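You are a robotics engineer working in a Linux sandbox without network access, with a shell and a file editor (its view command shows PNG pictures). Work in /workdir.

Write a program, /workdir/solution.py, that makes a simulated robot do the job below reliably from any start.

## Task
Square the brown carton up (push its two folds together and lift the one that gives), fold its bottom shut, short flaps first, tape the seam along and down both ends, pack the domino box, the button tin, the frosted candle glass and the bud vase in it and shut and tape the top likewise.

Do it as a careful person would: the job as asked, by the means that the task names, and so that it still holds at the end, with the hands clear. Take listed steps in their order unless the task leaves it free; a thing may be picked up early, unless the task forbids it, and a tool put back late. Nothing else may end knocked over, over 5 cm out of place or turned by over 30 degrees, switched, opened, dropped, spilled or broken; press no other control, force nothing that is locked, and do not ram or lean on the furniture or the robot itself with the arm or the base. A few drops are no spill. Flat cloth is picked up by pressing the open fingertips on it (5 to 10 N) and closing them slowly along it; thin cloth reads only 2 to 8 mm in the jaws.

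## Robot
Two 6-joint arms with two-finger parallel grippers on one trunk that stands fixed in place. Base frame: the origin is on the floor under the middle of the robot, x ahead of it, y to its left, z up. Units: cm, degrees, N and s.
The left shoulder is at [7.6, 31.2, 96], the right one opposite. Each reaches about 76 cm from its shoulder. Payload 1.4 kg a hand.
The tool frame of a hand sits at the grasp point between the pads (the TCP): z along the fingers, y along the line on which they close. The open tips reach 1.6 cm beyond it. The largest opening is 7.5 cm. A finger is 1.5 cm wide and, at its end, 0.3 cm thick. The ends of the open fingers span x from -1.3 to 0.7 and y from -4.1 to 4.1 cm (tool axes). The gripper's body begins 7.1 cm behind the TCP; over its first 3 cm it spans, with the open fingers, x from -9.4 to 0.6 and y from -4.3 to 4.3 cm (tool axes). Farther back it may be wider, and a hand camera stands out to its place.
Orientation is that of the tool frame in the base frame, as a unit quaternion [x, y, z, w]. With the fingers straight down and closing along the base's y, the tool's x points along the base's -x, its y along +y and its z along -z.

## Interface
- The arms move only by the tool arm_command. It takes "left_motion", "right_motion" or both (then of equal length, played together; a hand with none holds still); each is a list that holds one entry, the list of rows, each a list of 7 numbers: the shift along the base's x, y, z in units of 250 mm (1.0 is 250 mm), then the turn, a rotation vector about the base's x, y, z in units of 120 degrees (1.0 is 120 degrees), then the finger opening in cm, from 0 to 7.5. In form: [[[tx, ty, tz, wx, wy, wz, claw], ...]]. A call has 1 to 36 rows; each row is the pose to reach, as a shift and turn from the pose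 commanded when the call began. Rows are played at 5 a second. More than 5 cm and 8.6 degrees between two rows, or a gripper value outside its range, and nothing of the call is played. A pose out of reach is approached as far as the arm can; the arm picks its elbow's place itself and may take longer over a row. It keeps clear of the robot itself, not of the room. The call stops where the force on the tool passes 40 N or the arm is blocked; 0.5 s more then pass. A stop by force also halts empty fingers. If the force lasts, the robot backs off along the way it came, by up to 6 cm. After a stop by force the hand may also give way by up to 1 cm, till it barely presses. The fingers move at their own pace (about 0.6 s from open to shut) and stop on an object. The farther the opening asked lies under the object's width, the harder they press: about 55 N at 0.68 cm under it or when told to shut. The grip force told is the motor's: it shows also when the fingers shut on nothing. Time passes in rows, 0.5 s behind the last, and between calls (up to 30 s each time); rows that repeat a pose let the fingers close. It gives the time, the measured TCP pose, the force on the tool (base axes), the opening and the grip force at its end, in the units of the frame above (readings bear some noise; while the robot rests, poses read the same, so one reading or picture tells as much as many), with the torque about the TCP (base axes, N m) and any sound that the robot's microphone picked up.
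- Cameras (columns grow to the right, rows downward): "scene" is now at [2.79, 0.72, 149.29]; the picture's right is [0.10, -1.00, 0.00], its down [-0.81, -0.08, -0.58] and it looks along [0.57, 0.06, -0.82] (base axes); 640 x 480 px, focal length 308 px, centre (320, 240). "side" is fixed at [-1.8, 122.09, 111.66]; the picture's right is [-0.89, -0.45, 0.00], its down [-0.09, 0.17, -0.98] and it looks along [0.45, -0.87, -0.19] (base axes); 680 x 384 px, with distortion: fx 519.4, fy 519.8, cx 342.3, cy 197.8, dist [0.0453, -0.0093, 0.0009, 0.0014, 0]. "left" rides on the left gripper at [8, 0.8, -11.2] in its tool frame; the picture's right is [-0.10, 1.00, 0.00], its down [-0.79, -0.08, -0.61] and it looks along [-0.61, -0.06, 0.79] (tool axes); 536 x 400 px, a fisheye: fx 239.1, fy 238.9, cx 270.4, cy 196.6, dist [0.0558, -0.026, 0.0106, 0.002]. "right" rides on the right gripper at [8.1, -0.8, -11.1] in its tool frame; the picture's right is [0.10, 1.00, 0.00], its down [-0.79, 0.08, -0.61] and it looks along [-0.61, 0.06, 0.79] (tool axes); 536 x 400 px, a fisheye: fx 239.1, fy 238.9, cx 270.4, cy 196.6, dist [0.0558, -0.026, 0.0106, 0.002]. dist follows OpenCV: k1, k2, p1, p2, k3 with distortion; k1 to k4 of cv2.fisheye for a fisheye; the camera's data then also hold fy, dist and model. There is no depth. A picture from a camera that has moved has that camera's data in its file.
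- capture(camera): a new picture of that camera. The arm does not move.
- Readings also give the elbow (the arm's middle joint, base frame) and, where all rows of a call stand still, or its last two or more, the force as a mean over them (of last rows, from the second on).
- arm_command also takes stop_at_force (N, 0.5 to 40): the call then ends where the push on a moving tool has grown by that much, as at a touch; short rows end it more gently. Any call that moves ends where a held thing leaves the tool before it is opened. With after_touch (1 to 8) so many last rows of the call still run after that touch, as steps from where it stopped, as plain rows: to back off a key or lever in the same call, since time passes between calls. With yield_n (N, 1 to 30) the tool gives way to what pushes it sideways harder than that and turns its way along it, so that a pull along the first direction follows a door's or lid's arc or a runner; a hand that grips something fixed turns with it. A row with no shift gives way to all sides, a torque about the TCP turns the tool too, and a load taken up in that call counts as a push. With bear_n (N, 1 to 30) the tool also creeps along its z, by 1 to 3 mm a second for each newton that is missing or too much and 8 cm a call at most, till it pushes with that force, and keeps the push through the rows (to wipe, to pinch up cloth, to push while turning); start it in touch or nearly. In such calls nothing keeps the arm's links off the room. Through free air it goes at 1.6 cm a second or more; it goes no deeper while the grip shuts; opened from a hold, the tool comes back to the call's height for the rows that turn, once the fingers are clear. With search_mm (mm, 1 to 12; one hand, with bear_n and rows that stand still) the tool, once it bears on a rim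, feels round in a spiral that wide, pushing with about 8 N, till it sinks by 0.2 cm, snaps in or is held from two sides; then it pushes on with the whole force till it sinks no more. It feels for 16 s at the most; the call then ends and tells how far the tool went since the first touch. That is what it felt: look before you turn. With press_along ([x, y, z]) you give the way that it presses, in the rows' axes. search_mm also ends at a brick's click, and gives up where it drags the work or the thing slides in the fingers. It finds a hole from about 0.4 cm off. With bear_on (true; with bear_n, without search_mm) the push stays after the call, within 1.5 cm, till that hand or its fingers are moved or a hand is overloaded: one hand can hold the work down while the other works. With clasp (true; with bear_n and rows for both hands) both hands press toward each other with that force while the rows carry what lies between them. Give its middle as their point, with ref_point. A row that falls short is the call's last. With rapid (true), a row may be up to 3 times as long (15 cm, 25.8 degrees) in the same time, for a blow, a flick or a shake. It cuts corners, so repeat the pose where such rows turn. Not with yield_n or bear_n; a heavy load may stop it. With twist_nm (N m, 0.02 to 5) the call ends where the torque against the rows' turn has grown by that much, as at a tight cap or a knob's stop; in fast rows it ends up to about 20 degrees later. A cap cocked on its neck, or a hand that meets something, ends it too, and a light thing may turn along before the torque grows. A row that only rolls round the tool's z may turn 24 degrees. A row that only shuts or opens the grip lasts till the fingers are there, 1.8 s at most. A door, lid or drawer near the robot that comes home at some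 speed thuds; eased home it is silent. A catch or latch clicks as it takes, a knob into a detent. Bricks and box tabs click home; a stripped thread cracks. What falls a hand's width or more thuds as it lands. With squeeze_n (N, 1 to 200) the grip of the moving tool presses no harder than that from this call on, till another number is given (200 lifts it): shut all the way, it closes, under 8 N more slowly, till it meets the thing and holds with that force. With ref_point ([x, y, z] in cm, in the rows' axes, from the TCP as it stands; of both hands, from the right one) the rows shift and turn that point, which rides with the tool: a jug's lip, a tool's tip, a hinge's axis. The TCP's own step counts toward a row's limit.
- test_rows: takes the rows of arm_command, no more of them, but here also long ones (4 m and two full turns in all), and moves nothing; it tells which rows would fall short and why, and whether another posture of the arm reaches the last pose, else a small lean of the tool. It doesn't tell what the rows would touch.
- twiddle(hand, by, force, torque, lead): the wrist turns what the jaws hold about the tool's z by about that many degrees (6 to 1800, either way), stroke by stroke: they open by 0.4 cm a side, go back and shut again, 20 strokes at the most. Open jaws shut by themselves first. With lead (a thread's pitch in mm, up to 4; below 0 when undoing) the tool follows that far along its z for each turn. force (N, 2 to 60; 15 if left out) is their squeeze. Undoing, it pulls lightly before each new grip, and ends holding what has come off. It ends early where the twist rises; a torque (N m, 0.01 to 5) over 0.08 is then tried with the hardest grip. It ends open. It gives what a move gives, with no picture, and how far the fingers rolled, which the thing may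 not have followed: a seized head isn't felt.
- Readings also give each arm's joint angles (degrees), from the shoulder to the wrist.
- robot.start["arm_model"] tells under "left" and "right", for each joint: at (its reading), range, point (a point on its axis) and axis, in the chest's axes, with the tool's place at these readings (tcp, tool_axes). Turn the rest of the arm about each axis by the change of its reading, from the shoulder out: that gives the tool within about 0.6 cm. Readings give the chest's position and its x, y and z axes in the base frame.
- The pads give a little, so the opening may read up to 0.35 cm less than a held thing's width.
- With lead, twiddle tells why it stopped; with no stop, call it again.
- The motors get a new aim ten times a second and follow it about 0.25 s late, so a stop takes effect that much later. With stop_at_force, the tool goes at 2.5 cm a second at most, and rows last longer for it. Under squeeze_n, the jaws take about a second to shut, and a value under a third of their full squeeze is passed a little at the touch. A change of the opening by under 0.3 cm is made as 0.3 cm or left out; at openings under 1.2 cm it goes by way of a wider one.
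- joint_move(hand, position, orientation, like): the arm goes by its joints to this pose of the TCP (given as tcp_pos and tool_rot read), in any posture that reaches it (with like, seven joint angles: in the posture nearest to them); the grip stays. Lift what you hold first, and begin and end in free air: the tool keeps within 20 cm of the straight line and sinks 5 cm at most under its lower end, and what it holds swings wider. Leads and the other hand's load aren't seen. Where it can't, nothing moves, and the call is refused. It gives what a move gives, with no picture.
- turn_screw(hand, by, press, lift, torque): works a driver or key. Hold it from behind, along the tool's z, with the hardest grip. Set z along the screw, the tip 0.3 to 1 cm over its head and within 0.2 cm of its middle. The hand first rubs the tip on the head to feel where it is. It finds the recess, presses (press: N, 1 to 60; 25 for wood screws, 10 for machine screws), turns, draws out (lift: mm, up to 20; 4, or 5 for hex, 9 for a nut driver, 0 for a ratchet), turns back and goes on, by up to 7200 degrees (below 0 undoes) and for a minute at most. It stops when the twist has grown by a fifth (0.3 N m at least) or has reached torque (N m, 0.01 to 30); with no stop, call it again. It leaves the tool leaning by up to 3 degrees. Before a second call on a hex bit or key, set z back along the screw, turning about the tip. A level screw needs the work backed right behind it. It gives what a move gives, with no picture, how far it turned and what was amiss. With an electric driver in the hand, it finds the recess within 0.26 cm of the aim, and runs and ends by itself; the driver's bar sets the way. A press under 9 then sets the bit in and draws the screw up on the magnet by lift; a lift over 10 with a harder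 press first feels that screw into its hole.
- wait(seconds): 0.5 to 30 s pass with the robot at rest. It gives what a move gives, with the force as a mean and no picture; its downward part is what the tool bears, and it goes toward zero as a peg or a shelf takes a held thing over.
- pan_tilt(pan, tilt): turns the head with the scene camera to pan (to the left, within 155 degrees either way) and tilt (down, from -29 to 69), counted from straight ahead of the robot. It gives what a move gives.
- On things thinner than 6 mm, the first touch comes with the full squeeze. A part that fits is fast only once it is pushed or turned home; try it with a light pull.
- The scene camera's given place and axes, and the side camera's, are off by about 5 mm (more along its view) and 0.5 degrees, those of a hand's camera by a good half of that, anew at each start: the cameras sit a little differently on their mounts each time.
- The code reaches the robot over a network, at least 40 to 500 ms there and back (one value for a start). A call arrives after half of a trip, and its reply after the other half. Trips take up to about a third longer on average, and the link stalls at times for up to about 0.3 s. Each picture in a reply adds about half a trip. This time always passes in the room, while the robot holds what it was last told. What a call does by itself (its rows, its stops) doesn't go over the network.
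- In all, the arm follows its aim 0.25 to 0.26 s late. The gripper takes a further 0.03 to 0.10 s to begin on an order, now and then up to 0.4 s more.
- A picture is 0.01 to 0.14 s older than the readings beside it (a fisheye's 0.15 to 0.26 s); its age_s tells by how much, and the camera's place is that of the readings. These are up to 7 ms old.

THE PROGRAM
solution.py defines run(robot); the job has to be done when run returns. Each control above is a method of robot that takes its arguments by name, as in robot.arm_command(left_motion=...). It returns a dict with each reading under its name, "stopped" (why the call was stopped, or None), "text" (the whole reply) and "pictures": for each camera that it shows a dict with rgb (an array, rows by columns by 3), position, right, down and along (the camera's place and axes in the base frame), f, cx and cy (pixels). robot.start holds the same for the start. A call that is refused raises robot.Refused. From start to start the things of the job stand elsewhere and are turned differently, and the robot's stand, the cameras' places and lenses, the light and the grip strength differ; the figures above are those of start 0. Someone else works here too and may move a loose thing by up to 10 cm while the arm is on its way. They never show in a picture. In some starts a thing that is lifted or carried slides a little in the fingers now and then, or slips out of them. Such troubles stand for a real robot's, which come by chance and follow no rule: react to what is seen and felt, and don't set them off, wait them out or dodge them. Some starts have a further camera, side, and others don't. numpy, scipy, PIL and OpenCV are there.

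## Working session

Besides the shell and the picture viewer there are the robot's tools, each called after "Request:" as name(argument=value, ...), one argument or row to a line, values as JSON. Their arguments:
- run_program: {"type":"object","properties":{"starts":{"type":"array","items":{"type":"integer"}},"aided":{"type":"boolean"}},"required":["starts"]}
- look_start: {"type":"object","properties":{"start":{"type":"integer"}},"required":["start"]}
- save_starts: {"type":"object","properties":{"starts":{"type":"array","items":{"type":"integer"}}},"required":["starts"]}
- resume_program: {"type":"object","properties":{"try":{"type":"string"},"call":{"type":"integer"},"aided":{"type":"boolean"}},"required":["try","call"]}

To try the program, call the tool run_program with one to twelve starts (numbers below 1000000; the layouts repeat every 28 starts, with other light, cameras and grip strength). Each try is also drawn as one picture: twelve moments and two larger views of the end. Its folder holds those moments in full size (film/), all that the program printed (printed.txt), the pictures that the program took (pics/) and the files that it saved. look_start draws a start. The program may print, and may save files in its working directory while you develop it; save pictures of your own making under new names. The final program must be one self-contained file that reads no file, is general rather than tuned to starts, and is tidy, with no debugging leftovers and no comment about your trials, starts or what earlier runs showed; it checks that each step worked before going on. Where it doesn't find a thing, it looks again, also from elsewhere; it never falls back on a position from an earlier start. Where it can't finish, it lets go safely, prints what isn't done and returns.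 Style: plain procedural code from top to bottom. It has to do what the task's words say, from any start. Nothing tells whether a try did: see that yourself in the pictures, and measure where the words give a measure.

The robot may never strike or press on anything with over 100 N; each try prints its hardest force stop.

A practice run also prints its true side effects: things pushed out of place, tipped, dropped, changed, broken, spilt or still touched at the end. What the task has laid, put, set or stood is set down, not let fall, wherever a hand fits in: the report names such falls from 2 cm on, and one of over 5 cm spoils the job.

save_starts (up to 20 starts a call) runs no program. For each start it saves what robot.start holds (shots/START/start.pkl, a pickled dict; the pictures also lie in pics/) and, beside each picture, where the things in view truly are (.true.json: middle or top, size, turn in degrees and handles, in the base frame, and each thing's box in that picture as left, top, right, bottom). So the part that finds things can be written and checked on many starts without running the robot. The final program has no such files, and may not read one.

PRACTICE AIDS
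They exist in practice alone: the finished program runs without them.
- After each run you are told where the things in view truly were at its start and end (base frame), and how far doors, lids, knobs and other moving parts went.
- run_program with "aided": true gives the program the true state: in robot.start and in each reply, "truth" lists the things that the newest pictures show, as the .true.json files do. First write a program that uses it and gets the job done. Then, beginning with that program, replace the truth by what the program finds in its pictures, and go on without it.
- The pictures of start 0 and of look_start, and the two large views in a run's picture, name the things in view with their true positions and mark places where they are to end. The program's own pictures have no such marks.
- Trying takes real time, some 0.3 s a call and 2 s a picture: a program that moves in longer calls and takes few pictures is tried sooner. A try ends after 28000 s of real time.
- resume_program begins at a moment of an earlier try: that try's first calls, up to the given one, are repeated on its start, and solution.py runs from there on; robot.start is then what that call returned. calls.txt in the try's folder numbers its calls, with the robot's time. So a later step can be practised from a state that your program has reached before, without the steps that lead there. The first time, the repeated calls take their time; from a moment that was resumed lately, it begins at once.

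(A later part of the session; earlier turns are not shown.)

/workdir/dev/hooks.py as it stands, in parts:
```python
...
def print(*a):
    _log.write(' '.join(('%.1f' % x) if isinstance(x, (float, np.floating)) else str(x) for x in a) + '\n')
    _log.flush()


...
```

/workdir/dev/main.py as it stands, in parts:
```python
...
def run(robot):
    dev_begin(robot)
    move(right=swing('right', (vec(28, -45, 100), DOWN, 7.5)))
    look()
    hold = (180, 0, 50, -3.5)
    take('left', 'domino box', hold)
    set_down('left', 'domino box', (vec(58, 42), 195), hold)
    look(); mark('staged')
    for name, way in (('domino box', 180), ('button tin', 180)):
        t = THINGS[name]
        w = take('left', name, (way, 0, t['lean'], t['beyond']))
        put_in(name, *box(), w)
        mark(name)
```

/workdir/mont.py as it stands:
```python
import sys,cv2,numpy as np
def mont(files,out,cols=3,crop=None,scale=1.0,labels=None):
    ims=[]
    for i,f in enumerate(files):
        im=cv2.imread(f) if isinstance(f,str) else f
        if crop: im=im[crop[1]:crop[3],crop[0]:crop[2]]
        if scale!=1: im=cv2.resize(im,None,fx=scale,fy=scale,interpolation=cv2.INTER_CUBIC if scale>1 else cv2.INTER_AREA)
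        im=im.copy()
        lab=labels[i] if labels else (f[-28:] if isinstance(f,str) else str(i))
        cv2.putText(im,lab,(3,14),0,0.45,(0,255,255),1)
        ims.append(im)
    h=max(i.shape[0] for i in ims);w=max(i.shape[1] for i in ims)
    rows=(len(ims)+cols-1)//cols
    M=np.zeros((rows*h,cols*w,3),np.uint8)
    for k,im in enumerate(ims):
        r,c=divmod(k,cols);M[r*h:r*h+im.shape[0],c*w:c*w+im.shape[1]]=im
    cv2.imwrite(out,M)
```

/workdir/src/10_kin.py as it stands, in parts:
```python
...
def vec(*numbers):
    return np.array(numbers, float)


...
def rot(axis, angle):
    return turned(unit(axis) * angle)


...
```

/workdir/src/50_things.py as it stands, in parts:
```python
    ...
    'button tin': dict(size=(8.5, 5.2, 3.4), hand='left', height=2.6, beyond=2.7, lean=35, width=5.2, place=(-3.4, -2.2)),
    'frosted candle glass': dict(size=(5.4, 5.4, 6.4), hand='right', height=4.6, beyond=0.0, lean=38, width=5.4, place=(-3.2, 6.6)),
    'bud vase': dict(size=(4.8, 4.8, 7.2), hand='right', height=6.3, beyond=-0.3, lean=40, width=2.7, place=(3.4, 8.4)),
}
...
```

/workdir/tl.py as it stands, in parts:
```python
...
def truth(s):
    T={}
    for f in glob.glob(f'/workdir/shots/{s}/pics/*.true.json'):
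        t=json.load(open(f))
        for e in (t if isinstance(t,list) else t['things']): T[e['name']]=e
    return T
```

```bash
cd /workdir; cat dev/st1.py dev/st2.py dev/st3.py dev/st4.py dev/gun0.py dev/cam.py tl.py
```

```text
def tipped(R, tip):
    return tip - 1.5 * R[:, 2]


def panels(c, B, up=(0, 0, 0, 0), low=(0, 0, 0, 0)):
    """Boxes of the walls and flaps of a square carton; flaps in the order +x, -x, +y, -y."""
    out = {}
    for k, (n, far, half, hinge) in enumerate(((X, 11.17, 7.5, 4.7), (-X, 11.17, 7.5, 4.7), (Y, 7.67, 11, 5.1), (-Y, 7.67, 11, 5.1))):
        along = np.cross(Z, n)
        out['wall%d' % k] = (c + B @ n * far, B @ np.column_stack([n, along, Z]), vec(0.18, half, hinge))
        for name, s, angles in (('up', 1, up), ('low', -1, low)):
            if angles[k] is None:
                continue
            a = np.radians(angles[k])
            d = s * np.cos(a) * Z - np.sin(a) * n
            out[name + str(k)] = (c + B @ (n * far + s * hinge * Z + 3.75 * d), B @ np.column_stack([np.cross(along, d), along, d]), vec(0.18, half - 0.35, 3.75))
    return out


def clear(hand, p, R, g, boxes, skip=()):
    b = hand_balls(hand, p, R, g)
    gaps = {n: gap_to_box(b, *box) for n, box in boxes.items() if n not in skip}
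    gaps['table'] = (b[:, 2] - b[:, 3]).min() - 74
    gaps['body'] = (np.maximum(b[:, 0] - 16.5, b[:, 2] - 91.5) - b[:, 3]).min() + 1
    gaps['room'] = joints_for(hand, p, R)[1] / 5
    n = min(gaps, key=gaps.get)
    return round(gaps[n], 1), n


def square():
    c, A = cframe()
    W = lambda x, y, z: c + A @ vec(x, y, z)
    g = 0.7
    RL = A @ rot(X, -28) @ DOWN
    RR = A @ rot(X, 28) @ DOWN
    TL = lambda y, z: tipped(RL, W(0, y, z))
    TR = lambda y, z: tipped(RR, W(0, y - 0.44 * g, z + 0.23 * g))
    move(left=[(TL(12.4, 16), RL, 0), (TL(12.4, 2), RL, 0)], right=[(TR(-27.4, 16), RR, g), (TR(-27.4, 2), RR, g)])
    move(left=(TL(12.4, -1), RL, 0), right=(TR(-27.4, -1), RR, g), speed=3)
    pl, pr = pose('left')[0] - 1.4 * A[:, 1], pose('right')[0] + 1.4 * A[:, 1]
    steps = ((14, 4, 4, 0), (14, 4, 0, 2.5), (24, 3, 0, 2.5))
    move(left=[(*loaded('left', pl, RL, A @ vec(0, -F, -dl)), 0) for F, dl, dr, lift in steps],
         right=[(*loaded('right', pr + lift * Z, RR, A @ vec(0, F, -dr)), g) for F, dl, dr, lift in steps], speed=5)
    angles()
    shift = lambda a: -A[:, 1] * np.interp(a, (20, 80), (0, 9))
    arc = lambda a: W(0, -11 - 15 * np.cos(np.radians(a)), 15 * np.sin(np.radians(a))) + shift(a)
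    off = pr - arc(2)
    for pairs in (((20, 16), (30, 10), (42, 7)), ((55, 6), (70, 5), (80, 5))):
        move(left=[(*loaded('left', pl + shift(a), RL, -(F + 3) * A[:, 1] - 2 * Z), 0) for a, F in pairs], right=[(*loaded('right', arc(a) + off, RR, F * unit(W(0, 11, 0) + shift(a) - arc(a))), g) for a, F in pairs], speed=8)
        angles()
        print('span', np.linalg.norm(pose('left')[0] - pose('right')[0]).round(1), np.linalg.norm(pl - pr).round(1))
    move(right=[(*loaded('right', arc(88) + off, RR, A @ vec(0, 3, -12)), g)], speed=8); angles()
    pl = pose('left')[0]
    move(left=[(pl + A @ vec(0, 2, 1), RL, 0), (pl + A @ vec(0, 4, 12), RL, 0), (pl + A @ vec(-6, 12, 20), RL, 0)], speed=12); angles()
    for seg in (((96, 3, 18), (106, 2, 16), (118, 1, 10), (130, 1, 7), (138, 0, 6)),):
        move(right=[(*loaded('right', arc(a) + off, RR, A @ vec(0, H, -N)), g) for a, H, N in seg], speed=6); angles()
    snap('scene')
    move(right=[(arc(a) + off + 0.5 * Z, RR, g) for a in (120, 105, 90, 75)], speed=8); angles()
    move(right=(arc(60) + off + 6 * Z, RR, g)); angles()


def lying():
    c, A = cframe()
    return c + 7.85 * Z, np.column_stack([A[:, 1], -Z, -A[:, 0]])


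def inward(hand, e, i=55):
    return frame(rot(Y, e) @ rot(Z, -SIDE[hand] * i) @ X, -SIDE[hand] * Y)


def eased(hand, tip, R, margin=5):
    """The nearest pose with its fingertips at tip that leaves the wrist joints some room."""
    for _ in range(4):
        q = joints_for(hand, tipped(R, tip), R)[0]
        q[3:] = np.clip(q[3:], LOW[3:] + margin, HIGH[3:] - margin)
        R = chain(hand, q)[1]
    return tipped(R, tip), R


def body():
    """Middle and axes of the tube from the truth of its walls."""
    T = {t['name']: t for t in G['last'].get('truth') or []}
    return {k: T['brown carton' + k]['centre'] for k in ('', ' back wall', ' left wall', ' right wall') if 'brown carton' + k in T}


def tilt(c, yaw, land, to=None, g=3.0, F=10, lead=2.0):
    A = rot(Z, yaw)
    to = c if to is None else to
    def hands(mid, turned, gap, push):
        out = {}
        for h, s in SIDE.items():
            tip = mid + A @ rot(Y, turned) @ vec(-lead, s * gap, 0)
            out[h] = (*loaded(h, *eased(h, tip, A @ inward(h, 22 + turned)), -s * push * A[:, 1] + 0.08 * push * Z), g)
        return out
    def go(steps, **how):
        move(**{h: [s[h] for s in steps] for h in SIDE}, **how)
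    high = hands(c + 12 * Z, 0, 16, 0)
    for h in SIDE:
        for w in swing(h, *high[h]): check(h, *w[:2], g)
        check(h, *hands(c, 0, 14.5, 0)[h])
    move(**{h: swing(h, *high[h]) for h in SIDE})
    go([hands(c, 0, 14.5, 0)], speed=12)
    go([hands(c, 0, 11.6, 0), hands(c, 0, 11.6, F)], speed=4); print(body())
    top = vec(*c[:2], 90)
    end = vec(*to[:2], 90)
    go([hands(top, 0, 11.6, F)], speed=8); print(body())
    go([hands(end, 0, 11.6, F)], speed=8); print('shifted', body())
    for t in (5, 10, 20, 45, 70, 90):
        go([hands(end, t, 11.6, F)], speed=8, turn=25); print(t, body())
    go([hands(vec(*to[:2], land + 1.5), 90, 11.6, F)], speed=8)
    go([hands(vec(*to[:2], land - 0.8), 90, 11.6, F)], speed=3); print(body())
    go([hands(vec(*to[:2], land - 0.5), 90, 11.6, 0), hands(vec(*to[:2], land), 90, 15, 0)], speed=4); print(body())


def flap_grip(A, hinge, e, s=5.0, lean=45):
    d = A @ rot(Y, e) @ X
    return hinge - s * d, frame(d * np.cos(np.radians(lean)) + A[:, 1] * np.sin(np.radians(lean)), d)


def stand(hinge, yaw, to, to_yaw, depth=17.7, hand='right'):
    A, B = rot(Z, yaw), rot(Z, to_yaw)
    e = 42
    p, R = flap_grip(A, hinge, e)
    n = A @ rot(Y, e) @ Z
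    low = lambda x, z: hinge + A @ vec(x, 0, z) - 1.6 * R[:, 2] + 3.75 * n
    for w in (low(-10.5, 6), low(-10.5, -2), p): check(hand, w, R, 7.5)
    move(**{hand: swing(hand, low(-10.5, 6), R, 7.5)})
    move(**{hand: [(low(-10, -2), R, 7.5), (low(-6.5, -1.8), R, 7.5), (p + 0.8 * Z, R, 7.5)]}, speed=7); angles()
    move(**{hand: [(None, None, 0)] * 5}, squeeze_n=30); angles()
    end = vec(*to, 74 + depth) + 7.5 * B[:, 0]
    move(**{hand: [(*flap_grip(A, hinge + 5 * Z, 65), 0), (*flap_grip(B, end + B @ vec(-8, 0, 6.5), 90), 0), (*flap_grip(B, end + B @ vec(-1, 0, 3.5), 95), 0)]}, speed=8, turn=30); angles()
    move(**{hand: [(*flap_grip(B, end + B @ vec(-1, 0, 1.0), 95), 0), (*flap_grip(B, end + B @ vec(0, 0, -1), 95), 0)]}, speed=4); angles()


def standing():
    b = body()
    mid = (vec(*b['']) + b[' back wall']) / 2
    return mid, rot(Z, G['truth']['brown carton']['yaw'] + 90)


def poke(hinge, out, a, lean, s=5.0, push=0.0, hand='left', g=6.0):
    """Pose with the shut fingertips on a flap's outer face, the flap being folded in by a degrees."""
    a = np.radians(a)
    d, n = -out * np.sin(a) + Z * np.cos(a), out * np.cos(a) + Z * np.sin(a)
    R = frame(-out * np.sin(np.radians(lean)) - Z * np.cos(np.radians(lean)), out)
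    return (*loaded(hand, tipped(R, hinge + s * d + 0.5 * n), R, -push * n), g)


def cam_pose(hand, hinge, A, inw, up, lean, pitch, push=0.0, along=0.0):
    out = SIDE[hand] * A[:, 1]
    d = A @ rot(Y, pitch) @ X
    R = frame(d * np.cos(np.radians(lean)) - out * np.sin(np.radians(lean)), out)
    a = np.arctan2(inw, up)
    return (*loaded(hand, tipped(R, hinge - inw * out + up * Z + along * A[:, 0]), R, -push * (out * np.cos(a) + Z * np.sin(a))), 0)


def pinch_pose(hinge, out, a, pitch=60, s=5.0, along=0.0):
    """Pose of a hand that pinches a flap folded in by a degrees; the hand leans along the hinge toward the robot."""
    a = np.radians(a)
    d = -out * np.sin(a) + Z * np.cos(a)
    t = np.cross(Z, out)
    t = t * np.sign(t[0])
    z = t * np.cos(np.radians(pitch)) - d * np.sin(np.radians(pitch))
    return hinge + s * d + along * t, frame(z, -t - 0.01 * d)


def wrist():
    r = G['last']
    print('      M', r['left_moment'], r['right_moment'])


def tip_pose(hand, tip, R, push=(0, 0, 0), g=0.0):
    R = reachable(hand, tipped(R, tip), R, 4)
    return (*loaded(hand, tipped(R, tip), R, push), g)


def leaning(toward, lean, x=None):
    """Tool axes with the fingers down, leaning by lean degrees so that they point toward this side; camera behind."""
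    return frame(toward * np.sin(np.radians(lean)) - Z * np.cos(np.radians(lean)), -toward if x is None else x)


def flap_point(hinge, out, a, s=5.5):
    a = np.radians(a)
    d, n = -out * np.sin(a) + Z * np.cos(a), out * np.cos(a) + Z * np.sin(a)
    return hinge + s * d + 0.5 * n, n


def press(hand, mid, A, out, tip, lean, push, g):
    """Pose with the fingertips at tip (outward, along the hinge, up; from the box's middle), pushing (inward, down)."""
    out = A @ out
    p = mid + tip[0] * out + tip[1] * np.cross(Z, out) + tip[2] * Z
    return tip_pose(hand, p, leaning(-out, lean), -push[0] * out - push[1] * Z, g)


def on_flap(hand, mid, A, out, a, lean, F, g, s=5.5, along=0.0, drag=2.0):
    far, high = (11.2, 4.7) if abs(out[1]) > 0.5 else (7.7, 5.1)
    c, n = np.cos(np.radians(a)), np.sin(np.radians(a))
    return press(hand, mid, A, out, (far - s * n + 0.5 * c, along, high + s * c + 0.5 * n), lean, (F * c, F * n), g)


def steer(mid, A, to, B, F=5):
    def hands(mid, A, gap, z, F):
        return {h: press(h, mid, A, s * Y, (gap, 0, z), 45, (F, 0), 6) for h, s in SIDE.items()}
    def go(steps, **how):
        move(**{h: [s[h] for s in steps] for h in SIDE}, **how)
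    go([hands(mid, A, 15, 9, 0), hands(mid, A, 14, 1, 0)])
    spin = rotvec(B @ A.T)[2]
    go([hands(mid, A, 11.7, 1, 0), hands(mid, A, 11.7, 1, F)] + [hands(mid + f * (to - mid), rot(Z, f * spin) @ A, 11.7, 1, F) for f in np.linspace(0, 1, 5)[1:]], speed=6, turn=20); angles()
    go([hands(to, B, 14, 1, 0), hands(to, B, 15, 12, 0)], speed=10); angles()


def tip_of(hand):
    p, R = pose(hand)
    return p + 1.5 * R[:, 2]


def fold(hand, mid, A, out, steps, rest=3.5):
    other = 'left' if hand == 'right' else 'right'
    far, high = (11.2, 4.7) if abs(out[1]) > 0.5 else (7.7, 5.1)
    back = lambda F, gap=0.5, z=rest: press(other, mid, A, -out, (far + gap, 0, z), 45, (F, 0), 6)
    move(**{hand: [press(hand, mid, A, out, (far + 6, 0, 16), 25, (0, 0), 4), press(hand, mid, A, out, (far + 5, 0, 10.5), 20, (0, 0), 4)], other: [back(0, 4.5, 16), back(0, 3)]})
    for inward, up, lean, H, V in steps:
        move(**{hand: press(hand, mid, A, out, (far - inward, 0, high + up), lean, (H, V), 4), other: back(max(1.5, H - 2))}, speed=5)
        d = tip_of(hand) - mid
        print('   to', inward, up, 'at', (far - d @ A @ out).round(1), (d[2] - high).round(1), 'back', ((mid - tip_of(other)) @ A @ out - far).round(1), felt(hand).round(1)); angles()
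    move(**{hand: [on_flap(hand, mid, A, out, 50, 45, 0, 4), press(hand, mid, A, out, (far + 2, 0, 16), 45, (0, 0), 4)], other: [back(0, 3), back(0, 4.5, 16)]}, speed=12); angles()


def steer_long(mid, A, to, B, F=5, z=1):
    def hands(mid, A, gap, z, F):
        return {h: press(h, mid, A, s * X, (gap, 0, z), 45, (F, 0), 7) for h, s in SIDE.items()}
    def go(steps, **how):
        move(**{h: [s[h] for s in steps] for h in SIDE}, **how)
    go([hands(mid, A, 12, 12, 0), hands(mid, A, 11, z, 0)])
    spin = rotvec(B @ A.T)[2]
    go([hands(mid, A, 8.2, z, 0), hands(mid, A, 8.2, z, F)] + [hands(mid + f * (to - mid), rot(Z, f * spin) @ A, 8.2, z, F) for f in np.linspace(0, 1, 5)[1:]], speed=6, turn=20); angles()
    go([hands(to, B, 11, z, 0), hands(to, B, 12, 14, 0)], speed=10); angles()
def corner(hand, at, Q, pitch, gap, push, phi=42, g=6.0):
    """Pose with the outer pad's tip on a long wall, gap from the point at; the other finger lies before the end wall."""
    s = SIDE[hand]
    B = Q @ rot(Y, pitch)
    d, c = B @ rot(Z, -s * phi) @ X, B @ rot(Z, -s * phi) @ Y * s
    R = frame(d, -B[:, 2])
    tip = at + s * gap * Q[:, 1]
    p = tip - 1.6 * d - g / 2 * c
    return (*loaded(hand, p, R, -s * push * Q[:, 1] + 0.1 * push * Z, R.T @ (tip - p)), g)


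def report(tag):
    b = body()
    m = (vec(*b['']) + b[' back wall']) / 2
    y = unit(vec(*b[' back wall']) - b[''])
    x = unit(m - b[' left wall']) if ' left wall' in b else unit(b[' right wall'] - m)
    Q = np.column_stack([x, y, np.cross(x, y)])
    tips = [(Q.T @ (tip_of(h) + s * G['last'][h + '_gripper_width'] / 2 * pose(h)[1][:, 1] - m)).round(1) for h in SIDE for s in (1, -1)]
    print('REP', tag, G['last']['time'], m.round(1), rotvec(Q).round(0), *tips, felt('left').round(0), felt('right').round(0))
    return m, Q


def upright(hinge, yaw, to, to_yaw):
    """Pinches the upper short flap of the carton that stands on its end and sets the carton on its bottom."""
    A = rot(Z, yaw)
    p, R = flap_grip(A, hinge, 8, lean=35)
    back = -7 * R[:, 2]
    move(right=swing('right', p + back + 6 * Z, R, 7.5))
    move(right=[(p + back + 0.5 * Z, R, 7.5), (p + 0.5 * Z, R, 7.5)], speed=8); angles()
    move(right=[(None, None, 0)] * 5, squeeze_n=30); angles()
    B = rot(Z, to_yaw - 90)
    end = vec(*to, 74 + 10.05) + 11.17 * B[:, 0]
    half = rot(Z, (yaw + to_yaw - 90) / 2)
    move(right=(*flap_grip(A, hinge + 5 * Z, 20, lean=35), 0), speed=8, turn=30); print(body())
    move(right=(*flap_grip(half, (hinge + end) / 2 + 10 * Z, 60, lean=35), 0), speed=8, turn=30); print(body())
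    snap('scene')
    move(right=(*flap_grip(B, end + 6 * Z, 95, lean=35), 0), speed=8, turn=30); print(body())
    move(right=(*flap_grip(B, end - 0.7 * Z, 92, lean=35), 0), speed=4); print(body()); angles()
    move(right=[(None, None, 4)] * 3)
    p, R, _ = G['aim']['right']
    move(right=(p + 8 * Z, R, 4), speed=10)
GRIP = vec(-5.3, -1.72, -0.7)
ROLLER = vec(14.1, -5.1, 0)
BACK = rot(Y, -10) @ DOWN @ rot(Z, 180)


def gun_pose(roller, a, theta):
    t = np.radians(theta)
    u = -np.cos(t) * a - np.sin(t) * Z
    v = -np.sin(t) * a + np.cos(t) * Z
    B = np.column_stack([u, v, np.cross(u, v)])
    return roller + B @ (GRIP - ROLLER), B @ BACK


def roller_now():
    p, R = pose('right')
    return p + R @ BACK.T @ (ROLLER - GRIP)


def settle(hand, p, R, g, n=2, speed=6):
    ap, aR = G['aim'][hand][:2]
    for _ in range(n):
        mp, mR = pose(hand)
        ap, aR = ap + 0.9 * (p - mp), Rot.from_rotvec(0.9 * rotvec(R @ mR.T), degrees=True).as_matrix() @ aR
        move(**{hand: (ap, aR, g)}, speed=speed)


def turn_gun():
    t = G['truth']['red tape gun']
    B = rot(Z, t['yaw'])
    p = vec(*t['centre']) + B @ vec(-8.5, -1.72, -0.7)
    move(right=[(p + 12 * Z, B @ DOWN, 6), (p + 2 * Z, B @ DOWN, 6)])
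    move(right=(p - 0.3 * Z, B @ DOWN, 6), speed=4)
    move(right=[(None, None, 0)] * 3)
    p2 = p + vec(1, -8, 0)
    R2 = rot(Z, 48) @ DOWN
    move(right=[(p + 4 * Z, None, 0), (p2 + 4 * Z, R2, 0), (p2 + 0.3 * Z, R2, 0)], speed=8, turn=30)
    move(right=[(None, None, 6)] * 3)
    move(right=(p2 + 12 * Z, R2, 6))
    tell('gun')


def take_gun():
    t = G['truth']['red tape gun']
    B = rot(Z, t['yaw'])
    p = vec(*t['centre']) + B @ GRIP
    move(right=[(p + 12 * Z, rot(Z, -90) @ B @ DOWN, 6), (p + 12 * Z, B @ BACK, 6), (p + 2 * Z, B @ BACK, 6)])
    settle('right', p + 1.5 * Z, B @ BACK, 6, 1)
    ap, aR, _ = G['aim']['right']
    move(right=(ap - 1.7 * Z, aR, 6), speed=3)
    move(right=[(None, None, 0)] * 4)
    tell('gun')
    move(right=(G['aim']['right'][0] + 14 * Z, None, 0), speed=8)
    tell('gun')


WEIGHT = 5.5
COM = BACK.T @ (vec(3.0, -0.5, 0) - GRIP)
AT = BACK.T @ (ROLLER - GRIP)


def gun_aim(roller, a, theta, push=(0, 0, 0)):
    p, R = gun_pose(roller, a, theta)
    up = WEIGHT * Z
    return (*loaded('right', p, R, vec(*push) + up, AT, np.cross(R @ (COM - AT) / 100, up)), 0)


def taper(mid, A):
    a = A[:, 1]
    S = lambda along, up: mid + along * a + up * Z
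    bias = vec(*G.setdefault('mem', {}).get('bias', (0, 0, 0)))
    def go(*steps, speed=5, **how):
        move(right=[gun_aim(S(l, u) + bias, a, th, H * a - V * Z) for l, u, th, H, V in steps], speed=speed, turn=20, **how)
        l, u, th, H, V = steps[-1]
        err = S(l, u) - roller_now()
        bias[:] += 0.7 * A[:, 0] * (err @ A[:, 0])
        G['mem']['bias'] = bias.tolist()
        B = A.T @ pose('right')[1] @ BACK.T
        print('   roller', (A.T @ (roller_now() - mid)).round(1), 'theta', round(np.degrees(np.arctan2(-B[2, 0], -B[1, 0]))), 'lean', round(np.degrees(np.arcsin(B[2, 2]))), 'yaw', round(np.degrees(np.arcsin(B[1, 2])))); angles()
    return go


def project(pic, pts):
    """Pixels at which a picture shows these points."""
    d = np.asarray(pts, float) - pic['position']
    x, y, z = d @ np.asarray(pic['right']), d @ np.asarray(pic['down']), d @ np.asarray(pic['along'])
    if pic.get('model') == 'fisheye':
        r = np.hypot(x, y) + 1e-9
        a = np.arctan2(r, z)
        k = pic['dist']
        s = a * (1 + k[0] * a ** 2 + k[1] * a ** 4 + k[2] * a ** 6 + k[3] * a ** 8) / r
    else:
        s = 1 / np.maximum(z, 1e-3)
    return np.stack([pic['cx'] + pic['f'] * x * s, pic['cy'] + pic.get('fy', pic['f']) * y * s], -1)


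def rays(pic, px):
    px = np.asarray(px, float)
    x, y = (px[..., 0] - pic['cx']) / pic['f'], (px[..., 1] - pic['cy']) / pic.get('fy', pic['f'])
    z = np.ones_like(x)
    if pic.get('model') == 'fisheye':
        r = np.hypot(x, y) + 1e-9
        a, k = r.copy(), pic['dist']
        for _ in range(8):
            a = r / (1 + k[0] * a ** 2 + k[1] * a ** 4 + k[2] * a ** 6 + k[3] * a ** 8)
        x, y, z = x * np.sin(a) / r, y * np.sin(a) / r, np.cos(a)
    d = x[..., None] * pic['right'] + y[..., None] * pic['down'] + z[..., None] * pic['along']
    return d / np.linalg.norm(d, axis=-1, keepdims=True)


def on_level(pic, px, z):
    d = rays(pic, px)
    return pic['position'] + d * ((z - pic['position'][2]) / d[..., 2])[..., None]


def plane_view(pic, origin, u, v, us, vs, image=None):
    """The picture laid on a plane: columns run along u, rows along v."""
    pts = np.asarray(origin, float) + us[None, :, None] * np.asarray(u, float) + vs[:, None, None] * np.asarray(v, float)
    px = project(pic, pts).astype(np.float32)
    return cv2.remap(pic['rgb'] if image is None else image, px[..., 0], px[..., 1], cv2.INTER_LINEAR)
import json,glob,cv2,numpy as np,pickle
exec(open('/workdir/dev/kin.py').read());exec(open('/workdir/dev/cam.py').read())
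from mont import mont
np.set_printoptions(suppress=True,linewidth=200,precision=2)
def load(f):
    p=json.load(open(f[:-4]+'.json'))
    p={k:(np.array(v) if isinstance(v,list) else v) for k,v in p.items()}
    p['rgb']=cv2.imread(f)[...,::-1].copy();return p
def pics(run,cam=''):
    return sorted(glob.glob(f'/workdir/runs/{run}*/pics/*{cam}.png'),key=lambda f:int(f.split('/')[-1].split('_')[0]))
def bgr(a): return np.ascontiguousarray(a[...,::-1])
def gam(a,g=0.6): return (255*(a/255.)**g).astype(np.uint8)
def pin(p,target,fov=30,n=400,up=Z):
    a=unit(np.asarray(target,float)-p['position']);u=unit(np.cross(a,up));v=np.cross(a,u)
    s=np.linspace(-1,1,n)*np.tan(np.radians(fov/2))
    return plane_view(p,p['position']+a,u,v,s,s)
def rec(run):
    f=open(glob.glob(f'/workdir/runs/{run}*/rec.pkl')[0],'rb');o=[]
    while 1:
        try:o.append(pickle.load(f))
        except EOFError: return o
def trace(run,a=0,b=999,names=('left wall',)):
    for e in rec(run):
        if a<=e['n']<=b:
            r=e['r'];T=e['truth'];c=T.get('brown carton',{})
            print(e['n'],r['time'],'L',r['left_tcp_pos'],r['left_force'],'R',r['right_tcp_pos'],r['right_force'],[T.get('brown carton '+n,{}).get('now') for n in names],c.get('centre'),c.get('yaw'),c.get('tilt'))
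def truth(s):
    T={}
    for f in glob.glob(f'/workdir/shots/{s}/pics/*.true.json'):
        t=json.load(open(f))
        for e in (t if isinstance(t,list) else t['things']): T[e['name']]=e
    return T
```

```bash
cd /workdir; for n in 047 051 053 057 066 070 075 081 082 083; do d=$(ls -d runs/${n}_* | head -1); echo "=== $d"; sed -n '/^def run/,$p' $d/solution.py; done
```

```text
=== runs/047_start30
def run(robot):
    begin(robot, RESUME)
    snap('scene')
    p, R = G['aim']['left'][:2]
    move(left=(p + 1.5 * Y, R, 6), speed=6)
    p, R = G['aim']['right'][:2]
    p = pose('right')[0]
    move(right=[(p, R, 0)] + [(p, R, 4)] * 3 + [(p + vec(0, -8, 5), rot(Y, -8) @ R, 4)], speed=8)
    snap('scene'); angles()
    mid, A = standing()
    hinge = {h: mid + A @ vec(0, s * 11.2, 4.7) for h, s in SIDE.items()}
    def go(steps, **how):
        move(**{h: [poke(hinge[h], s * A[:, 1], a, lean, s=5.5, push=F, hand=h) for a, lean, F in steps] for h, s in SIDE.items()}, **how)
    start = {h: poke(hinge[h] + s * 2.5 * A[:, 1], s * A[:, 1], 0, 45, hand=h) for h, s in SIDE.items()}
    move(right=[(start['right'][0] + vec(0, -2, 5), start['right'][1], 6), start['right']])
    for seg in (((0, 45, 1),), ((15, 45, 3),), ((30, 45, 4),), ((60, 42, 5),), ((90, 38, 6),), ((110, 33, 7), (130, 28, 8)), ((140, 24, 9), (155, 20, 10))):
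        go(seg, speed=5); angles()
    snap('scene')
    go(((130, 28, 0), (100, 33, 0), (50, 40, 0)), speed=6); angles()
    snap('scene')
=== runs/051_start30
def run(robot):
    begin(robot, RESUME)
    snap('scene')
    b = body()
    A = rot(Z, G['truth']['brown carton']['yaw'] + 90)
    hinge = vec(*b[' back wall']) + A @ vec(-4.4, 11.2, 4.7)
    def go(steps, **how):
        move(left=[poke(hinge + x * A[:, 0], A[:, 1], a, lean, s=5.5, push=F) for a, lean, F, x in steps], **how)
    start = poke(hinge + 5.5 * A[:, 1], A[:, 1], 0, 45)
    move(left=swing('left', start[0] + 5 * Z, start[1], 6) + [start])
    for seg in (((0, 45, 1, 0),), ((20, 45, 2, 0),), ((45, 45, 2, -1),), ((65, 42, 2, -2),), ((90, 38, 3, -2.7),), ((110, 33, 3, -2.7), (130, 28, 4, -2.7)), ((140, 24, 4, -2.7), (160, 15, 4, -2.7))):
        go(seg, speed=5); angles()
    snap('scene')
    go(((130, 28, 0, -2.7), (100, 33, 0, -2.7), (30, 40, 0, -2.7)), speed=6); angles()
    snap('scene')
=== runs/053_start30
def run(robot):
    begin(robot, RESUME)
    snap('scene')
    mid, A = standing()
    go = lambda **k: (move(**k), angles())
    back = lambda F, gap=11.7, z=3.2: press('left', mid, A, Y, (gap, 0, z), 45, (F, 0), 6)
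    flap = lambda h, a, lean, F: on_flap(h, mid, A, SIDE[h] * Y, a, lean, F, 4)
    move(left=[back(0, 15.5, 10), back(0, 14.5)], right=[press('right', mid, A, -Y, (15.5, 0, 15), 45, (0, 0), 4), press('right', mid, A, -Y, (14.5, 0, 10.5), 45, (0, 0), 4)])
    go(left=[back(1), back(4)], right=[flap('right', 0, 45, 2), flap('right', 10, 45, 6)], speed=5)
    go(left=back(4), right=flap('right', 30, 45, 7), speed=5)
    go(left=back(3), right=flap('right', 55, 42, 7), speed=5)
    go(left=[back(1), back(0)], right=[flap('right', 80, 38, 6), flap('right', 95, 36, 5)], speed=5)
    go(left=[back(0, 14, 10), flap('left', 50, 40, 0), flap('left', 95, 36, 3)], speed=12)
    for a, lean in ((115, 30), (135, 22), (152, 15)):
        go(left=flap('left', a, lean, 5), right=flap('right', a, lean, 5), speed=5)
    snap('scene')
    go(**{h: [flap(h, 110, 30, 0), flap(h, 60, 35, 0), flap(h, 10, 40, 0)] for h in SIDE}, speed=10)
    mid, A = standing()
    steer(mid, A, vec(43, -8, mid[2]), rot(Z, 35))
    snap('scene'); angles()
    mid, A = standing()
    out = {'left': X, 'right': -X}
    both = lambda steps: {h: [on_flap(h, mid, A, out[h], a, lean, F, 4) for a, lean, F in steps] for h in SIDE}
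    move(**{h: [press(h, mid, A, [Y, -Y][h == 'right'], (15, 0, 16), 45, (0, 0), 4)] + swing(h, *press(h, mid, A, out[h], (13, 0, 16), 45, (0, 0), 4), start=press(h, mid, A, [Y, -Y][h == 'right'], (15, 0, 16), 45, (0, 0), 4)) for h in SIDE})
    move(**{h: press(h, mid, A, out[h], (12, 0, 11), 45, (0, 0), 4) for h in SIDE})
    for seg in (((0, 45, 2), (10, 45, 6)), ((30, 45, 7),), ((55, 45, 7),), ((75, 48, 7), (92, 50, 8))):
        go(**both(seg), speed=5)
    snap('scene')
    go(**both(((60, 48, 0), (10, 45, 0))), speed=8)
    snap('scene'); angles()
=== runs/057_start30
def run(robot):
    begin(robot, RESUME)
    snap('scene')
    mid, A = standing()
    fold('right', mid, A, -X, ((-2.2, 5, 18, 2, 0), (-1, 5, 18, 6, 2), (0.5, 5, 18, 8, 3), (2, 5, 20, 8, 4), (3.5, 4, 28, 7, 6), (4.8, 2.5, 35, 4, 8), (5.3, 0.3, 42, 1, 9)))
    snap('scene'); angles()
=== runs/066_start30
def run(robot):
    begin(robot, RESUME)
    snap('scene')
    mid, A = standing()
    steer_long(mid, A, vec(45, 0, mid[2]), rot(Z, 75))
    snap('scene')
    mid, A = standing()
    hold = lambda z, F, g: press('left', mid, A, Y, (5, 0, z), 45, (0, F), g)
    move(left=swing('left', *hold(16, 0, 6)), right=swing('right', vec(42, -38, 97), DOWN, 6))
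    move(left=[hold(9.5, 0, 6), hold(7.5, 12, 6)], speed=6); angles()
    move(left=[hold(6, 18, 4.5), hold(6, 20, 3.5)], speed=6); angles()
    snap('scene')
    turn_gun()
    take_gun()
    snap('scene'); angles()
    mid, A = standing()
    a = A[:, 1]
    S = lambda along, up: mid + along * a + up * Z
    first = gun_aim(S(-17, 6), a, 80)
    move(right=[(G['aim']['right'][0] + 8 * Z, None, 0)] , speed=10)
    move(right=swing('right', *first), speed=12, turn=30)
    snap('scene')
    go = taper(mid, A)
    go((-15, 0.5, 86, 0, 0))
    go((-12.6, 0.5, 86, 7, 0))
    go((-12.6, 5.0, 86, 7, -2))
    go((-12.4, 6.6, 84, 3, -2))
    go((-11.5, 6.9, 80, 2, 1))
    snap('left'); snap('scene')
    go((-10, 6.7, 75, 0, 6))
    go((-2, 6.7, 75, 0, 6))
    snap('left')
    hold = lambda l, z, F, g: press('left', mid, A, Y, (l, 0, z), 45, (0, F), g)
    side = lambda z, F: press('left', mid, A, X, (5.5, -2, z), 45, (0, F), 6)
    move(left=[hold(5, 6, 0, 3.5), hold(8, 12, 0, 3.5)], speed=8); angles()
    snap('scene')
    move(left=swing('left', *press('left', mid, A, X, (10, -2, 11), 45, (0, 0), 6)))
    move(left=[side(8, 0), side(6, 0), side(6, 20)], speed=6); angles()
    go((9, 6.7, 45, 0, 6))
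    snap('left'); snap('scene')
    go((11, 6.7, 40, 0, 6))
    go((12.3, 6.0, 38, -3, 4))
    go((12.6, 4.5, 38, -7, 0))
    go((12.6, 0.5, 38, -7, 0))
    snap('left'); snap('scene')
=== runs/070_start30
def run(robot):
    begin(robot, RESUME)
    snap('scene')
    mid, A = standing()
    a = A[:, 1]
    bias = np.zeros(3)
    def go(l, u, th, H, V, free='lu', speed=5):
        r = move(right=gun_aim(mid + A @ (vec(0, l, u) + bias), a, th, H * a - V * Z), speed=speed, turn=20)
        at = A.T @ (roller_now() - mid)
        bias[:] += 0.6 * np.clip(vec(0, l, u) - at, -2, 2) * vec(0.7, 'l' in free, 'u' in free)
        B = A.T @ pose('right')[1] @ BACK.T
        print('ROLL', np.round((l, u, th, H, V), 1), '->', at.round(1), 'th', round(np.degrees(np.arctan2(-B[2, 0], -B[1, 0]))), 'b', bias.round(1), [t for t in r['text'].split('\n') if 'heard' in t or 'reach' in t])
        return at
    go(-15, 0.5, 84, 0, 0, '')
    go(-14, 0, 84, 0, 0, '')
    at = go(-12.6, 0, 84, 8, 0, '')
    u = 0
    while at[2] < 2.2 and u < 8:
        u += 1
        at = go(-12.6, u, 84, 8, 0, '')
    at = go(-12.6, u - 0.5, 84, 2, 0, '')
    while at[2] < 6.0 and u < 12:
        u += 0.8
        at = go(-12.6, u, 83, 2, 0, '')
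    for _ in range(5):
        if go(-10, 6.9, 80, 0, 1, 'l')[1] > -10.3: break
    go(-9.6, 6.7, 76, 0, 6, 'l')
    go(-9.3, 6.7, 74, 0, 11, 'l')
    go(-2, 6.7, 70, 0, 11, 'l')
    snap('scene')
    hold = lambda l, z, F, g: press('left', mid, A, Y, (l, 0, z), 45, (0, F), g)
    aside = lambda z, F: press('left', mid, A, X, (5.5, -2, z), 45, (0, F), 6)
    move(left=[hold(5, 6, 0, 3.5), hold(7, 9, 0, 3.5)], speed=8); angles()
    p, R, g = G['aim']['left']
    move(left=[(p + 12 * A[:, 0], R, 6), press('left', mid, A, X, (13, 0, 10), 45, (0, 0), 6)])
    move(left=[aside(8, 0), aside(6, 0), aside(6, 24)], speed=6); angles()
    go(4, 6.7, 52, 0, 11, 'l')
    go(9.5, 6.7, 42, 0, 10, 'l')
    go(10.6, 6.7, 40, 0, 6, 'l')
    for _ in range(5):
        if go(12.8, 6.7, 40, 0, 3, 'l')[1] > 12.5: break
    for _ in range(5):
        if go(12.8, 3.4, 38, 0, 0, 'u')[2] < 4.0: break
    go(12.6, 3.2, 38, -8, 0, 'u')
    for u in (1.5, 0, 0, 0):
        if go(12.6, u, 38, -8, 0, 'u')[2] < 0.6: break
    for th in (46, 52):
        go(12.6, 0.3, th, -7, 0, '')
    bias[:] = 0
    go(16, 2, 50, 0, 0, '')
    go(18, 12, 60, 0, 0, '')
    q = pose('left')
    move(left=[(q[0], q[1], 6), (q[0] + vec(0, 6, 8), q[1], 6)], speed=8)
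    move(right=(G['aim']['right'][0] + vec(10, -25, 0), None, 0), speed=10)
    snap('scene'); angles()
=== runs/075_start30
def run(robot):
    begin(robot, RESUME)
    snap('scene')
    mid, A = standing()
    p, R = vec(50.7, -49.3, 75.6), rot(Z, 48) @ BACK
    up = WEIGHT * Z
    held = lambda z: (*loaded('right', p + z * Z, R, up, COM), 0)
    move(right=swing('right', *held(14)), speed=15, turn=35)
    move(right=held(3), speed=10)
    move(right=[held(0.5), (p, R, 0)], speed=3)
    move(right=[(None, None, 6)] * 3)
    move(right=(p + 14 * Z, R, 6))
    snap('scene'); tell('gun')
    tip_over(mid, A, (50, -3))
    snap('scene'); angles()
=== runs/081_start30
def run(robot):
    begin(robot, RESUME)
    snap('scene')
    mid, A = standing()
    Q = A @ rot(Z, -90)
    hands = lambda at, pitch, gap, push, Q=Q: {h: corner(h, at, Q, pitch, gap, push) for h in SIDE}
    def go(*steps, **how):
        move(**{h: [s[h] for s in steps] for h in SIDE}, **how)
        return report('')
    c = mid - 7.3 * Q[:, 0] + 0.5 * Z
    high = hands(c - 3 * Q[:, 0] + 12 * Z, 45, 11, 0)
    move(**{h: swing(h, *high[h]) for h in SIDE})
    go(hands(c - 3 * Q[:, 0], 15, 10, 0), speed=12)
    go(hands(c + 0.5 * Q[:, 0], 12, 9, 0), hands(c + 0.5 * Q[:, 0], 12, 7.9, 0), hands(c + 0.5 * Q[:, 0], 12, 7.9, 6), speed=4)
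    snap('scene')
    end = vec(44.5, -1, 92.7)
    for f, up in ((0.1, 4), (0.3, 7), (0.5, 8), (0.75, 6), (1, 2.5)):
        m, _ = go(hands(c + f * (end - c) + up * Z, 12 + 78 * f, 7.9, 6), speed=8, turn=25)
    snap('scene')
    go(hands(end - 0.5 * Z, 90, 7.9, 6), speed=4)
    go(hands(end, 90, 7.9, 0), hands(end + Z, 90, 10, 0), hands(end + 9 * Z, 70, 14, 0), speed=6)
    snap('scene')
=== runs/082_start30
def run(robot):
    begin(robot, RESUME)
    snap('scene')
    b = body()
    m = (vec(*b['']) + b[' back wall']) / 2
    y = unit(vec(*b[' back wall']) - b[''])
    yaw = np.degrees(np.arctan2(y[1], y[0])) - 90
    A = rot(Z, yaw)
    move(left=swing('left', vec(30, 32, 100), DOWN, 6))
    upright(vec(*m[:2], 96.5) - 4.7 * A[:, 0], yaw, (45, -4), 0)
    snap('scene'); angles()
=== runs/083_start30
def run(robot):
    begin(robot, RESUME)
    snap('scene')
    def where():
        b = body()
        mid = (vec(*b['']) + b[' back wall']) / 2
        x = unit(vec(*b[' back wall']) - b[''])
        return mid, rot(Z, np.degrees(np.arctan2(x[1], x[0])))
    steps = ((-2.2, 5, 18, 2, 0), (-1, 5, 18, 6, 2), (0.5, 5, 18, 8, 3), (2, 5, 20, 8, 4), (3.5, 4, 28, 7, 6), (4.8, 2.5, 35, 4, 8), (5.3, 0.3, 35, 1, 9), (5.0, -1.5, 30, 0, 9))
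    for hand, out in (('left', Y), ('right', -Y)):
        mid, A = where()
        fold(hand, mid, A, out, steps, rest=2.5)
        snap('scene')
    mid, A = where()
    hinge = lambda mid, A: mid - 7.67 * A[:, 0] + 5.1 * Z
    grip = lambda mid, A, up: flap_grip(A, hinge(mid, A) + up * Z, 90, lean=35)
    move(left=swing('left', vec(30, 25, 100), DOWN, 6), right=swing('right', *grip(mid, A, 7), 6))
    move(right=(*grip(mid, A, 0), 5), speed=8)
    move(right=[(None, None, 0)] * 4, squeeze_n=30); angles()
    to = vec(45, -1, mid[2])
    move(right=[(*grip(mid + f * (to - mid), rot(Z, 75 * f), 0.3), 0) for f in (0.25, 0.5, 0.75, 1)], speed=8, turn=25); angles()
    move(right=[(None, None, 4)] * 3)
    move(right=(*grip(to, rot(Z, 75), 7), 4), speed=10)
    snap('scene')
    mid, A = where()
    print(mid, rotvec(A))
    fold('right', mid, A, -X, steps[:-1], rest=2.5)
    snap('scene')
```

```bash
cd /workdir; cat > lay.py <<'E'
from tl import *
ims=[]
for s in range(28):
    T=truth(s); im=np.full((260,420,3),255,np.uint8)
    P=lambda p:(int(200-p[1]*3),int(290-p[0]*3))
    def rect(c,yaw,a,b,col,t=-1):
        R=rot(Z,yaw); pts=np.array([P(np.array(c)+R@vec(x,y,0)) for x,y in ((a[0],b[0]),(a[1],b[0]),(a[1],b[1]),(a[0],b[1]))])
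        cv2.fillPoly(im,[pts],col) if t<0 else cv2.polylines(im,[pts],True,col,t)
    c=T['brown carton']; rect(c['centre'],c['yaw'],(-11,26),(-12.5,12.5),(120,170,210))
    for n,t in T.items():
        col={'domino box':(0,0,220),'button tin':(220,0,0),'frosted candle glass':(130,130,130),'bud vase':(0,140,255),'red tape gun':(200,0,200)}.get(n,(0,160,0))
        if 'carton' in n: continue
        sz=t['size']; rect(t['centre'],t.get('yaw',0),(-sz[0]/2,sz[0]/2),(-sz[1]/2,sz[1]/2),col,-1 if col!=(0,160,0) else 1)
    for y in (30,-30): cv2.circle(im,P((6,y)),180,(200,200,200),1)
    cv2.line(im,P((45,-3)),P((45,3)),(0,0,0));cv2.line(im,P((42,0)),P((48,0)),(0,0,0))
    cv2.putText(im,str(s),(5,20),0,0.7,(0,0,0),2); cv2.rectangle(im,(0,0),(419,259),(0,0,0))
    ims.append(im)
cv2.imwrite('v/a.png',np.vstack([np.hstack(ims[i*4:i*4+4]) for i in range(7)]))
print({k:(v.get('centre'),v.get('size'),v.get('yaw')) for k,v in truth(0).items() if 'flap' not in k})
E
./py lay.py
```

```text
Traceback (most recent call last):
  File "/workdir/lay.py", line 9, in <module>
    c=T['brown carton']; rect(c['centre'],c['yaw'],(-11,26),(-12.5,12.5),(120,170,210))
      ~^^^^^^^^^^^^^^^^
KeyError: 'brown carton'
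```

View /workdir/v/a.png

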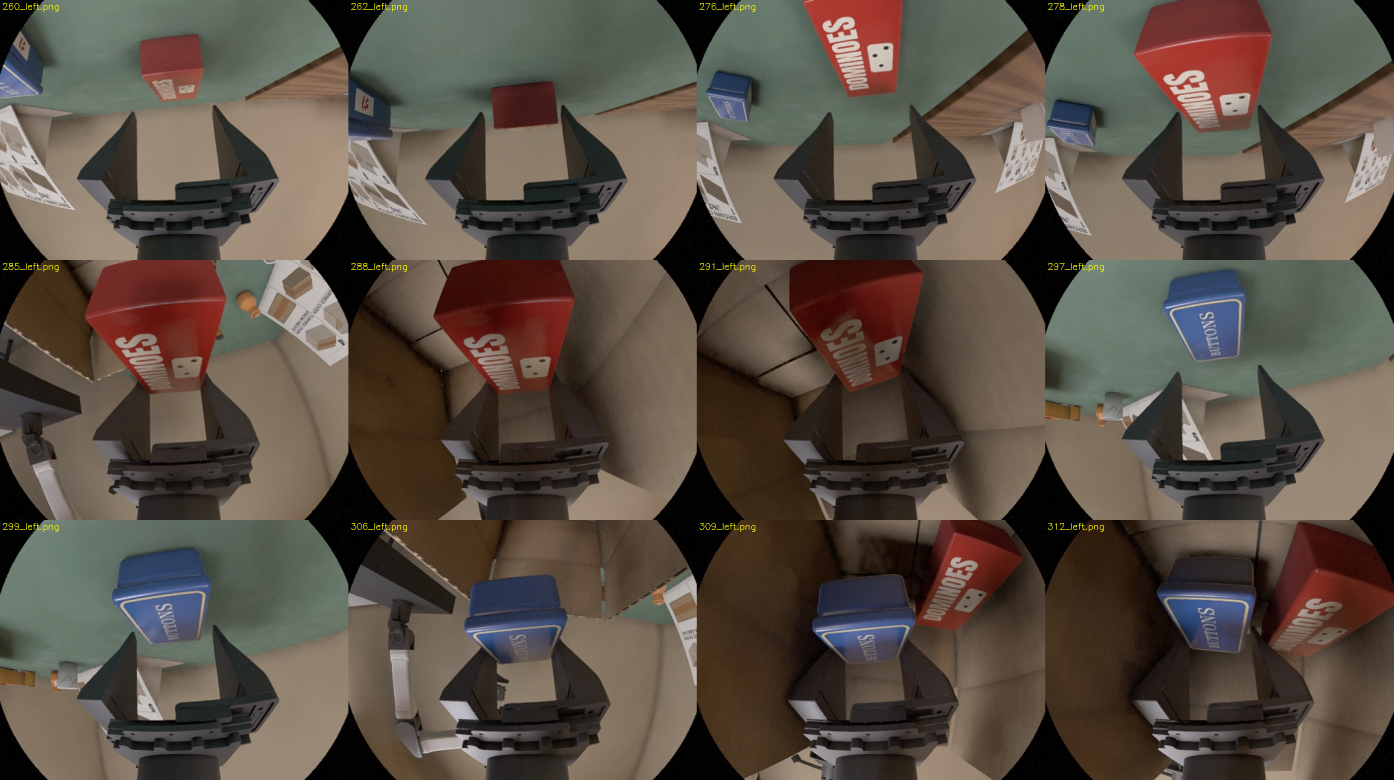

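View /workdir/start0/pics/000_scene.png

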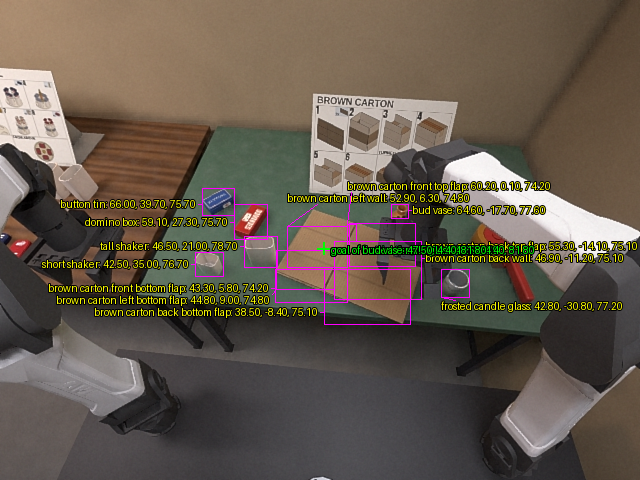

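```bash
cd /workdir; cat > q.py <<'E'
from tl import *
for s in (0,2,14):
    T=truth(s)
    for k,v in sorted(T.items()):
        if s==2 or 'wall' in k or k=='brown carton': print(s,k,v.get('centre'),v.get('size'),v.get('yaw'))
print([s for s in range(28) if 'brown carton' not in truth(s)],[s for s in range(28) if 'brown carton back wall' not in truth(s)])
E
./py q.py
```

```text
0 brown carton [51.7, 3.0, 74.2] [22.0, 10.1, 0.4] -109.0
0 brown carton back wall [46.9, -11.2, 75.1] None None
0 brown carton left wall [52.9, 6.3, 74.8] None None
2 brown carton [45.9, 0.6, 74.2] [22.0, 10.1, 0.4] -94.0
2 brown carton back bottom flap [35.9, -13.7, 75.1] None None
2 brown carton back top flap [53.6, -15.0, 75.1] None None
2 brown carton back wall [44.7, -14.4, 75.1] None None
2 brown carton front bottom flap [37.0, 1.2, 74.2] None None
2 brown carton front top flap [54.7, -0.1, 74.2] None None
2 brown carton inside None [20.8, 13.8] -94.0
2 brown carton left bottom flap [37.6, 4.7, 74.8] None None
2 brown carton left wall [46.1, 4.1, 74.8] None None
2 brown carton right bottom flap [36.0, -17.3, 74.4] None None
2 bud vase [73.3, -26.9, 77.6] [4.8, 4.7, 7.2] -66.0
2 button tin [66.2, 24.9, 75.7] [8.5, 5.2, 3.4] 152.0
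2 domino box [76.9, 38.0, 75.7] [11.0, 5.0, 3.4] -177.0
2 frosted candle glass [71.4, -9.8, 77.2] [5.4, 5.3, 6.4] 155.0
2 short shaker [42.5, 40.0, 76.7] [6.0, 3.9, 5.5] -101.0
2 tall shaker [46.5, 26.0, 78.7] [7.6, 3.9, 9.5] -81.0
14 brown carton [45.3, -4.1, 74.2] [22.0, 10.1, 0.4] 10.0
[9, 16, 22, 26] [1, 3, 14, 22]
```

```bash
cd /workdir; cat >> tl.py <<'E'
def flat_of(s):
    """middle of the front wall and its yaw"""
    T=truth(s)
    if 'brown carton' in T: return np.array(T['brown carton']['centre']),T['brown carton']['yaw']
    offs={'front bottom flap':(0,-8.9),'front top flap':(0,8.85),'left wall':(-3.5,0),'back wall':(15,0),'back bottom flap':(15,-8.85),'back top flap':(15,8.9),'left bottom flap':(-3.5,-8.5),'right bottom flap':(18.5,-8.6)}
    a=[(offs[k[13:]],t['centre'][:2]) for k,t in T.items() if k[13:] in offs]
    P=np.array([x[0] for x in a]);Q=np.array([x[1] for x in a])
    p,q=P-P.mean(0),Q-Q.mean(0)
    yaw=np.degrees(np.arctan2((p[:,0]*q[:,1]-p[:,1]*q[:,0]).sum(),(p*q).sum()))
    c=Q.mean(0)-rot(Z,yaw)[:2,:2]@P.mean(0)
    return np.array([*c,74.2]),yaw
E
sed -i "s/c=T\['brown carton'\]; rect(c\['centre'\],c\['yaw'\]/rect(*flat_of(s)/; \$d" lay.py; ./py lay.py; cat > q.py <<'E'
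from tl import *
for s in range(28):
    c,y=flat_of(s); T=truth(s)
    print(s,(c+rot(Z,y)@vec(7.5,0,0))[:2].round(0),round(y+90),[T[n]['centre'][:2] if n in T else None for n in('tall shaker','red tape gun')], [n for n in T if 'carton' not in n and n not in('tall shaker','short shaker','red tape gun','domino box','button tin','bud vase','frosted candle glass')])
E
./py q.py
```

```text
0 [49. -4.] -19 [[46.5, 21.0], None] []
1 [33. -3.] -4 [[31.5, 26.0], [39.9, -40.8]] []
2 [45. -7.] -4 [[46.5, 26.0], None] []
3 [34. -2.] 0 [[31.5, 26.0], [39.9, -40.8]] []
4 [ 33. -12.] 24 [[31.5, 26.0], [39.9, -40.8]] []
5 [43. -6.] 26 [[41.5, 26.0], None] []
6 [ 47. -12.] 8 [[46.5, 26.0], None] []
7 [48. -9.] -5 [[46.5, 16.0], None] []
8 [48. -8.] 26 [[46.5, 21.0], None] []
9 [45. -2.] 8 [[41.5, 26.0], [49.9, -40.8]] []
10 [ 48. -12.] -15 [[46.5, 21.0], None] []
11 [44. -2.] 0 [[41.5, 26.0], [49.9, -40.8]] []
12 [ 49. -13.] 14 [[46.5, 21.0], None] []
13 [ 48. -14.] -11 [[46.5, 21.0], None] []
14 [53. -3.] 100 [[41.5, 26.0], [49.9, -40.8]] []
15 [40. -2.] 0 [[36.5, 26.0], None] []
16 [40. -2.] 0 [[36.5, 26.0], [44.9, -40.8]] []
17 [34. -2.] 0 [[31.5, 26.0], None] []
18 [44. -2.] 0 [[41.5, 26.0], None] []
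19 [ 50. -12.] 0 [[46.5, 16.0], None] []
20 [ 50. -21.] 9 [[46.5, 16.0], None] []
21 [35. -2.] 6 [[31.5, 26.0], None] []
22 [ 34. -10.] -24 [[31.5, 26.0], [39.9, -40.8]] []
23 [ 36. -10.] -22 [[31.5, 26.0], None] []
24 [40. -9.] -2 [[31.5, 26.0], [39.9, -40.8]] []
25 [ 51. -11.] 10 [[46.5, 21.0], None] []
26 [42. -4.] 17 [[41.5, 26.0], None] []
27 [48. -3.] 32 [[41.5, 26.0], [49.9, -40.8]] []
```

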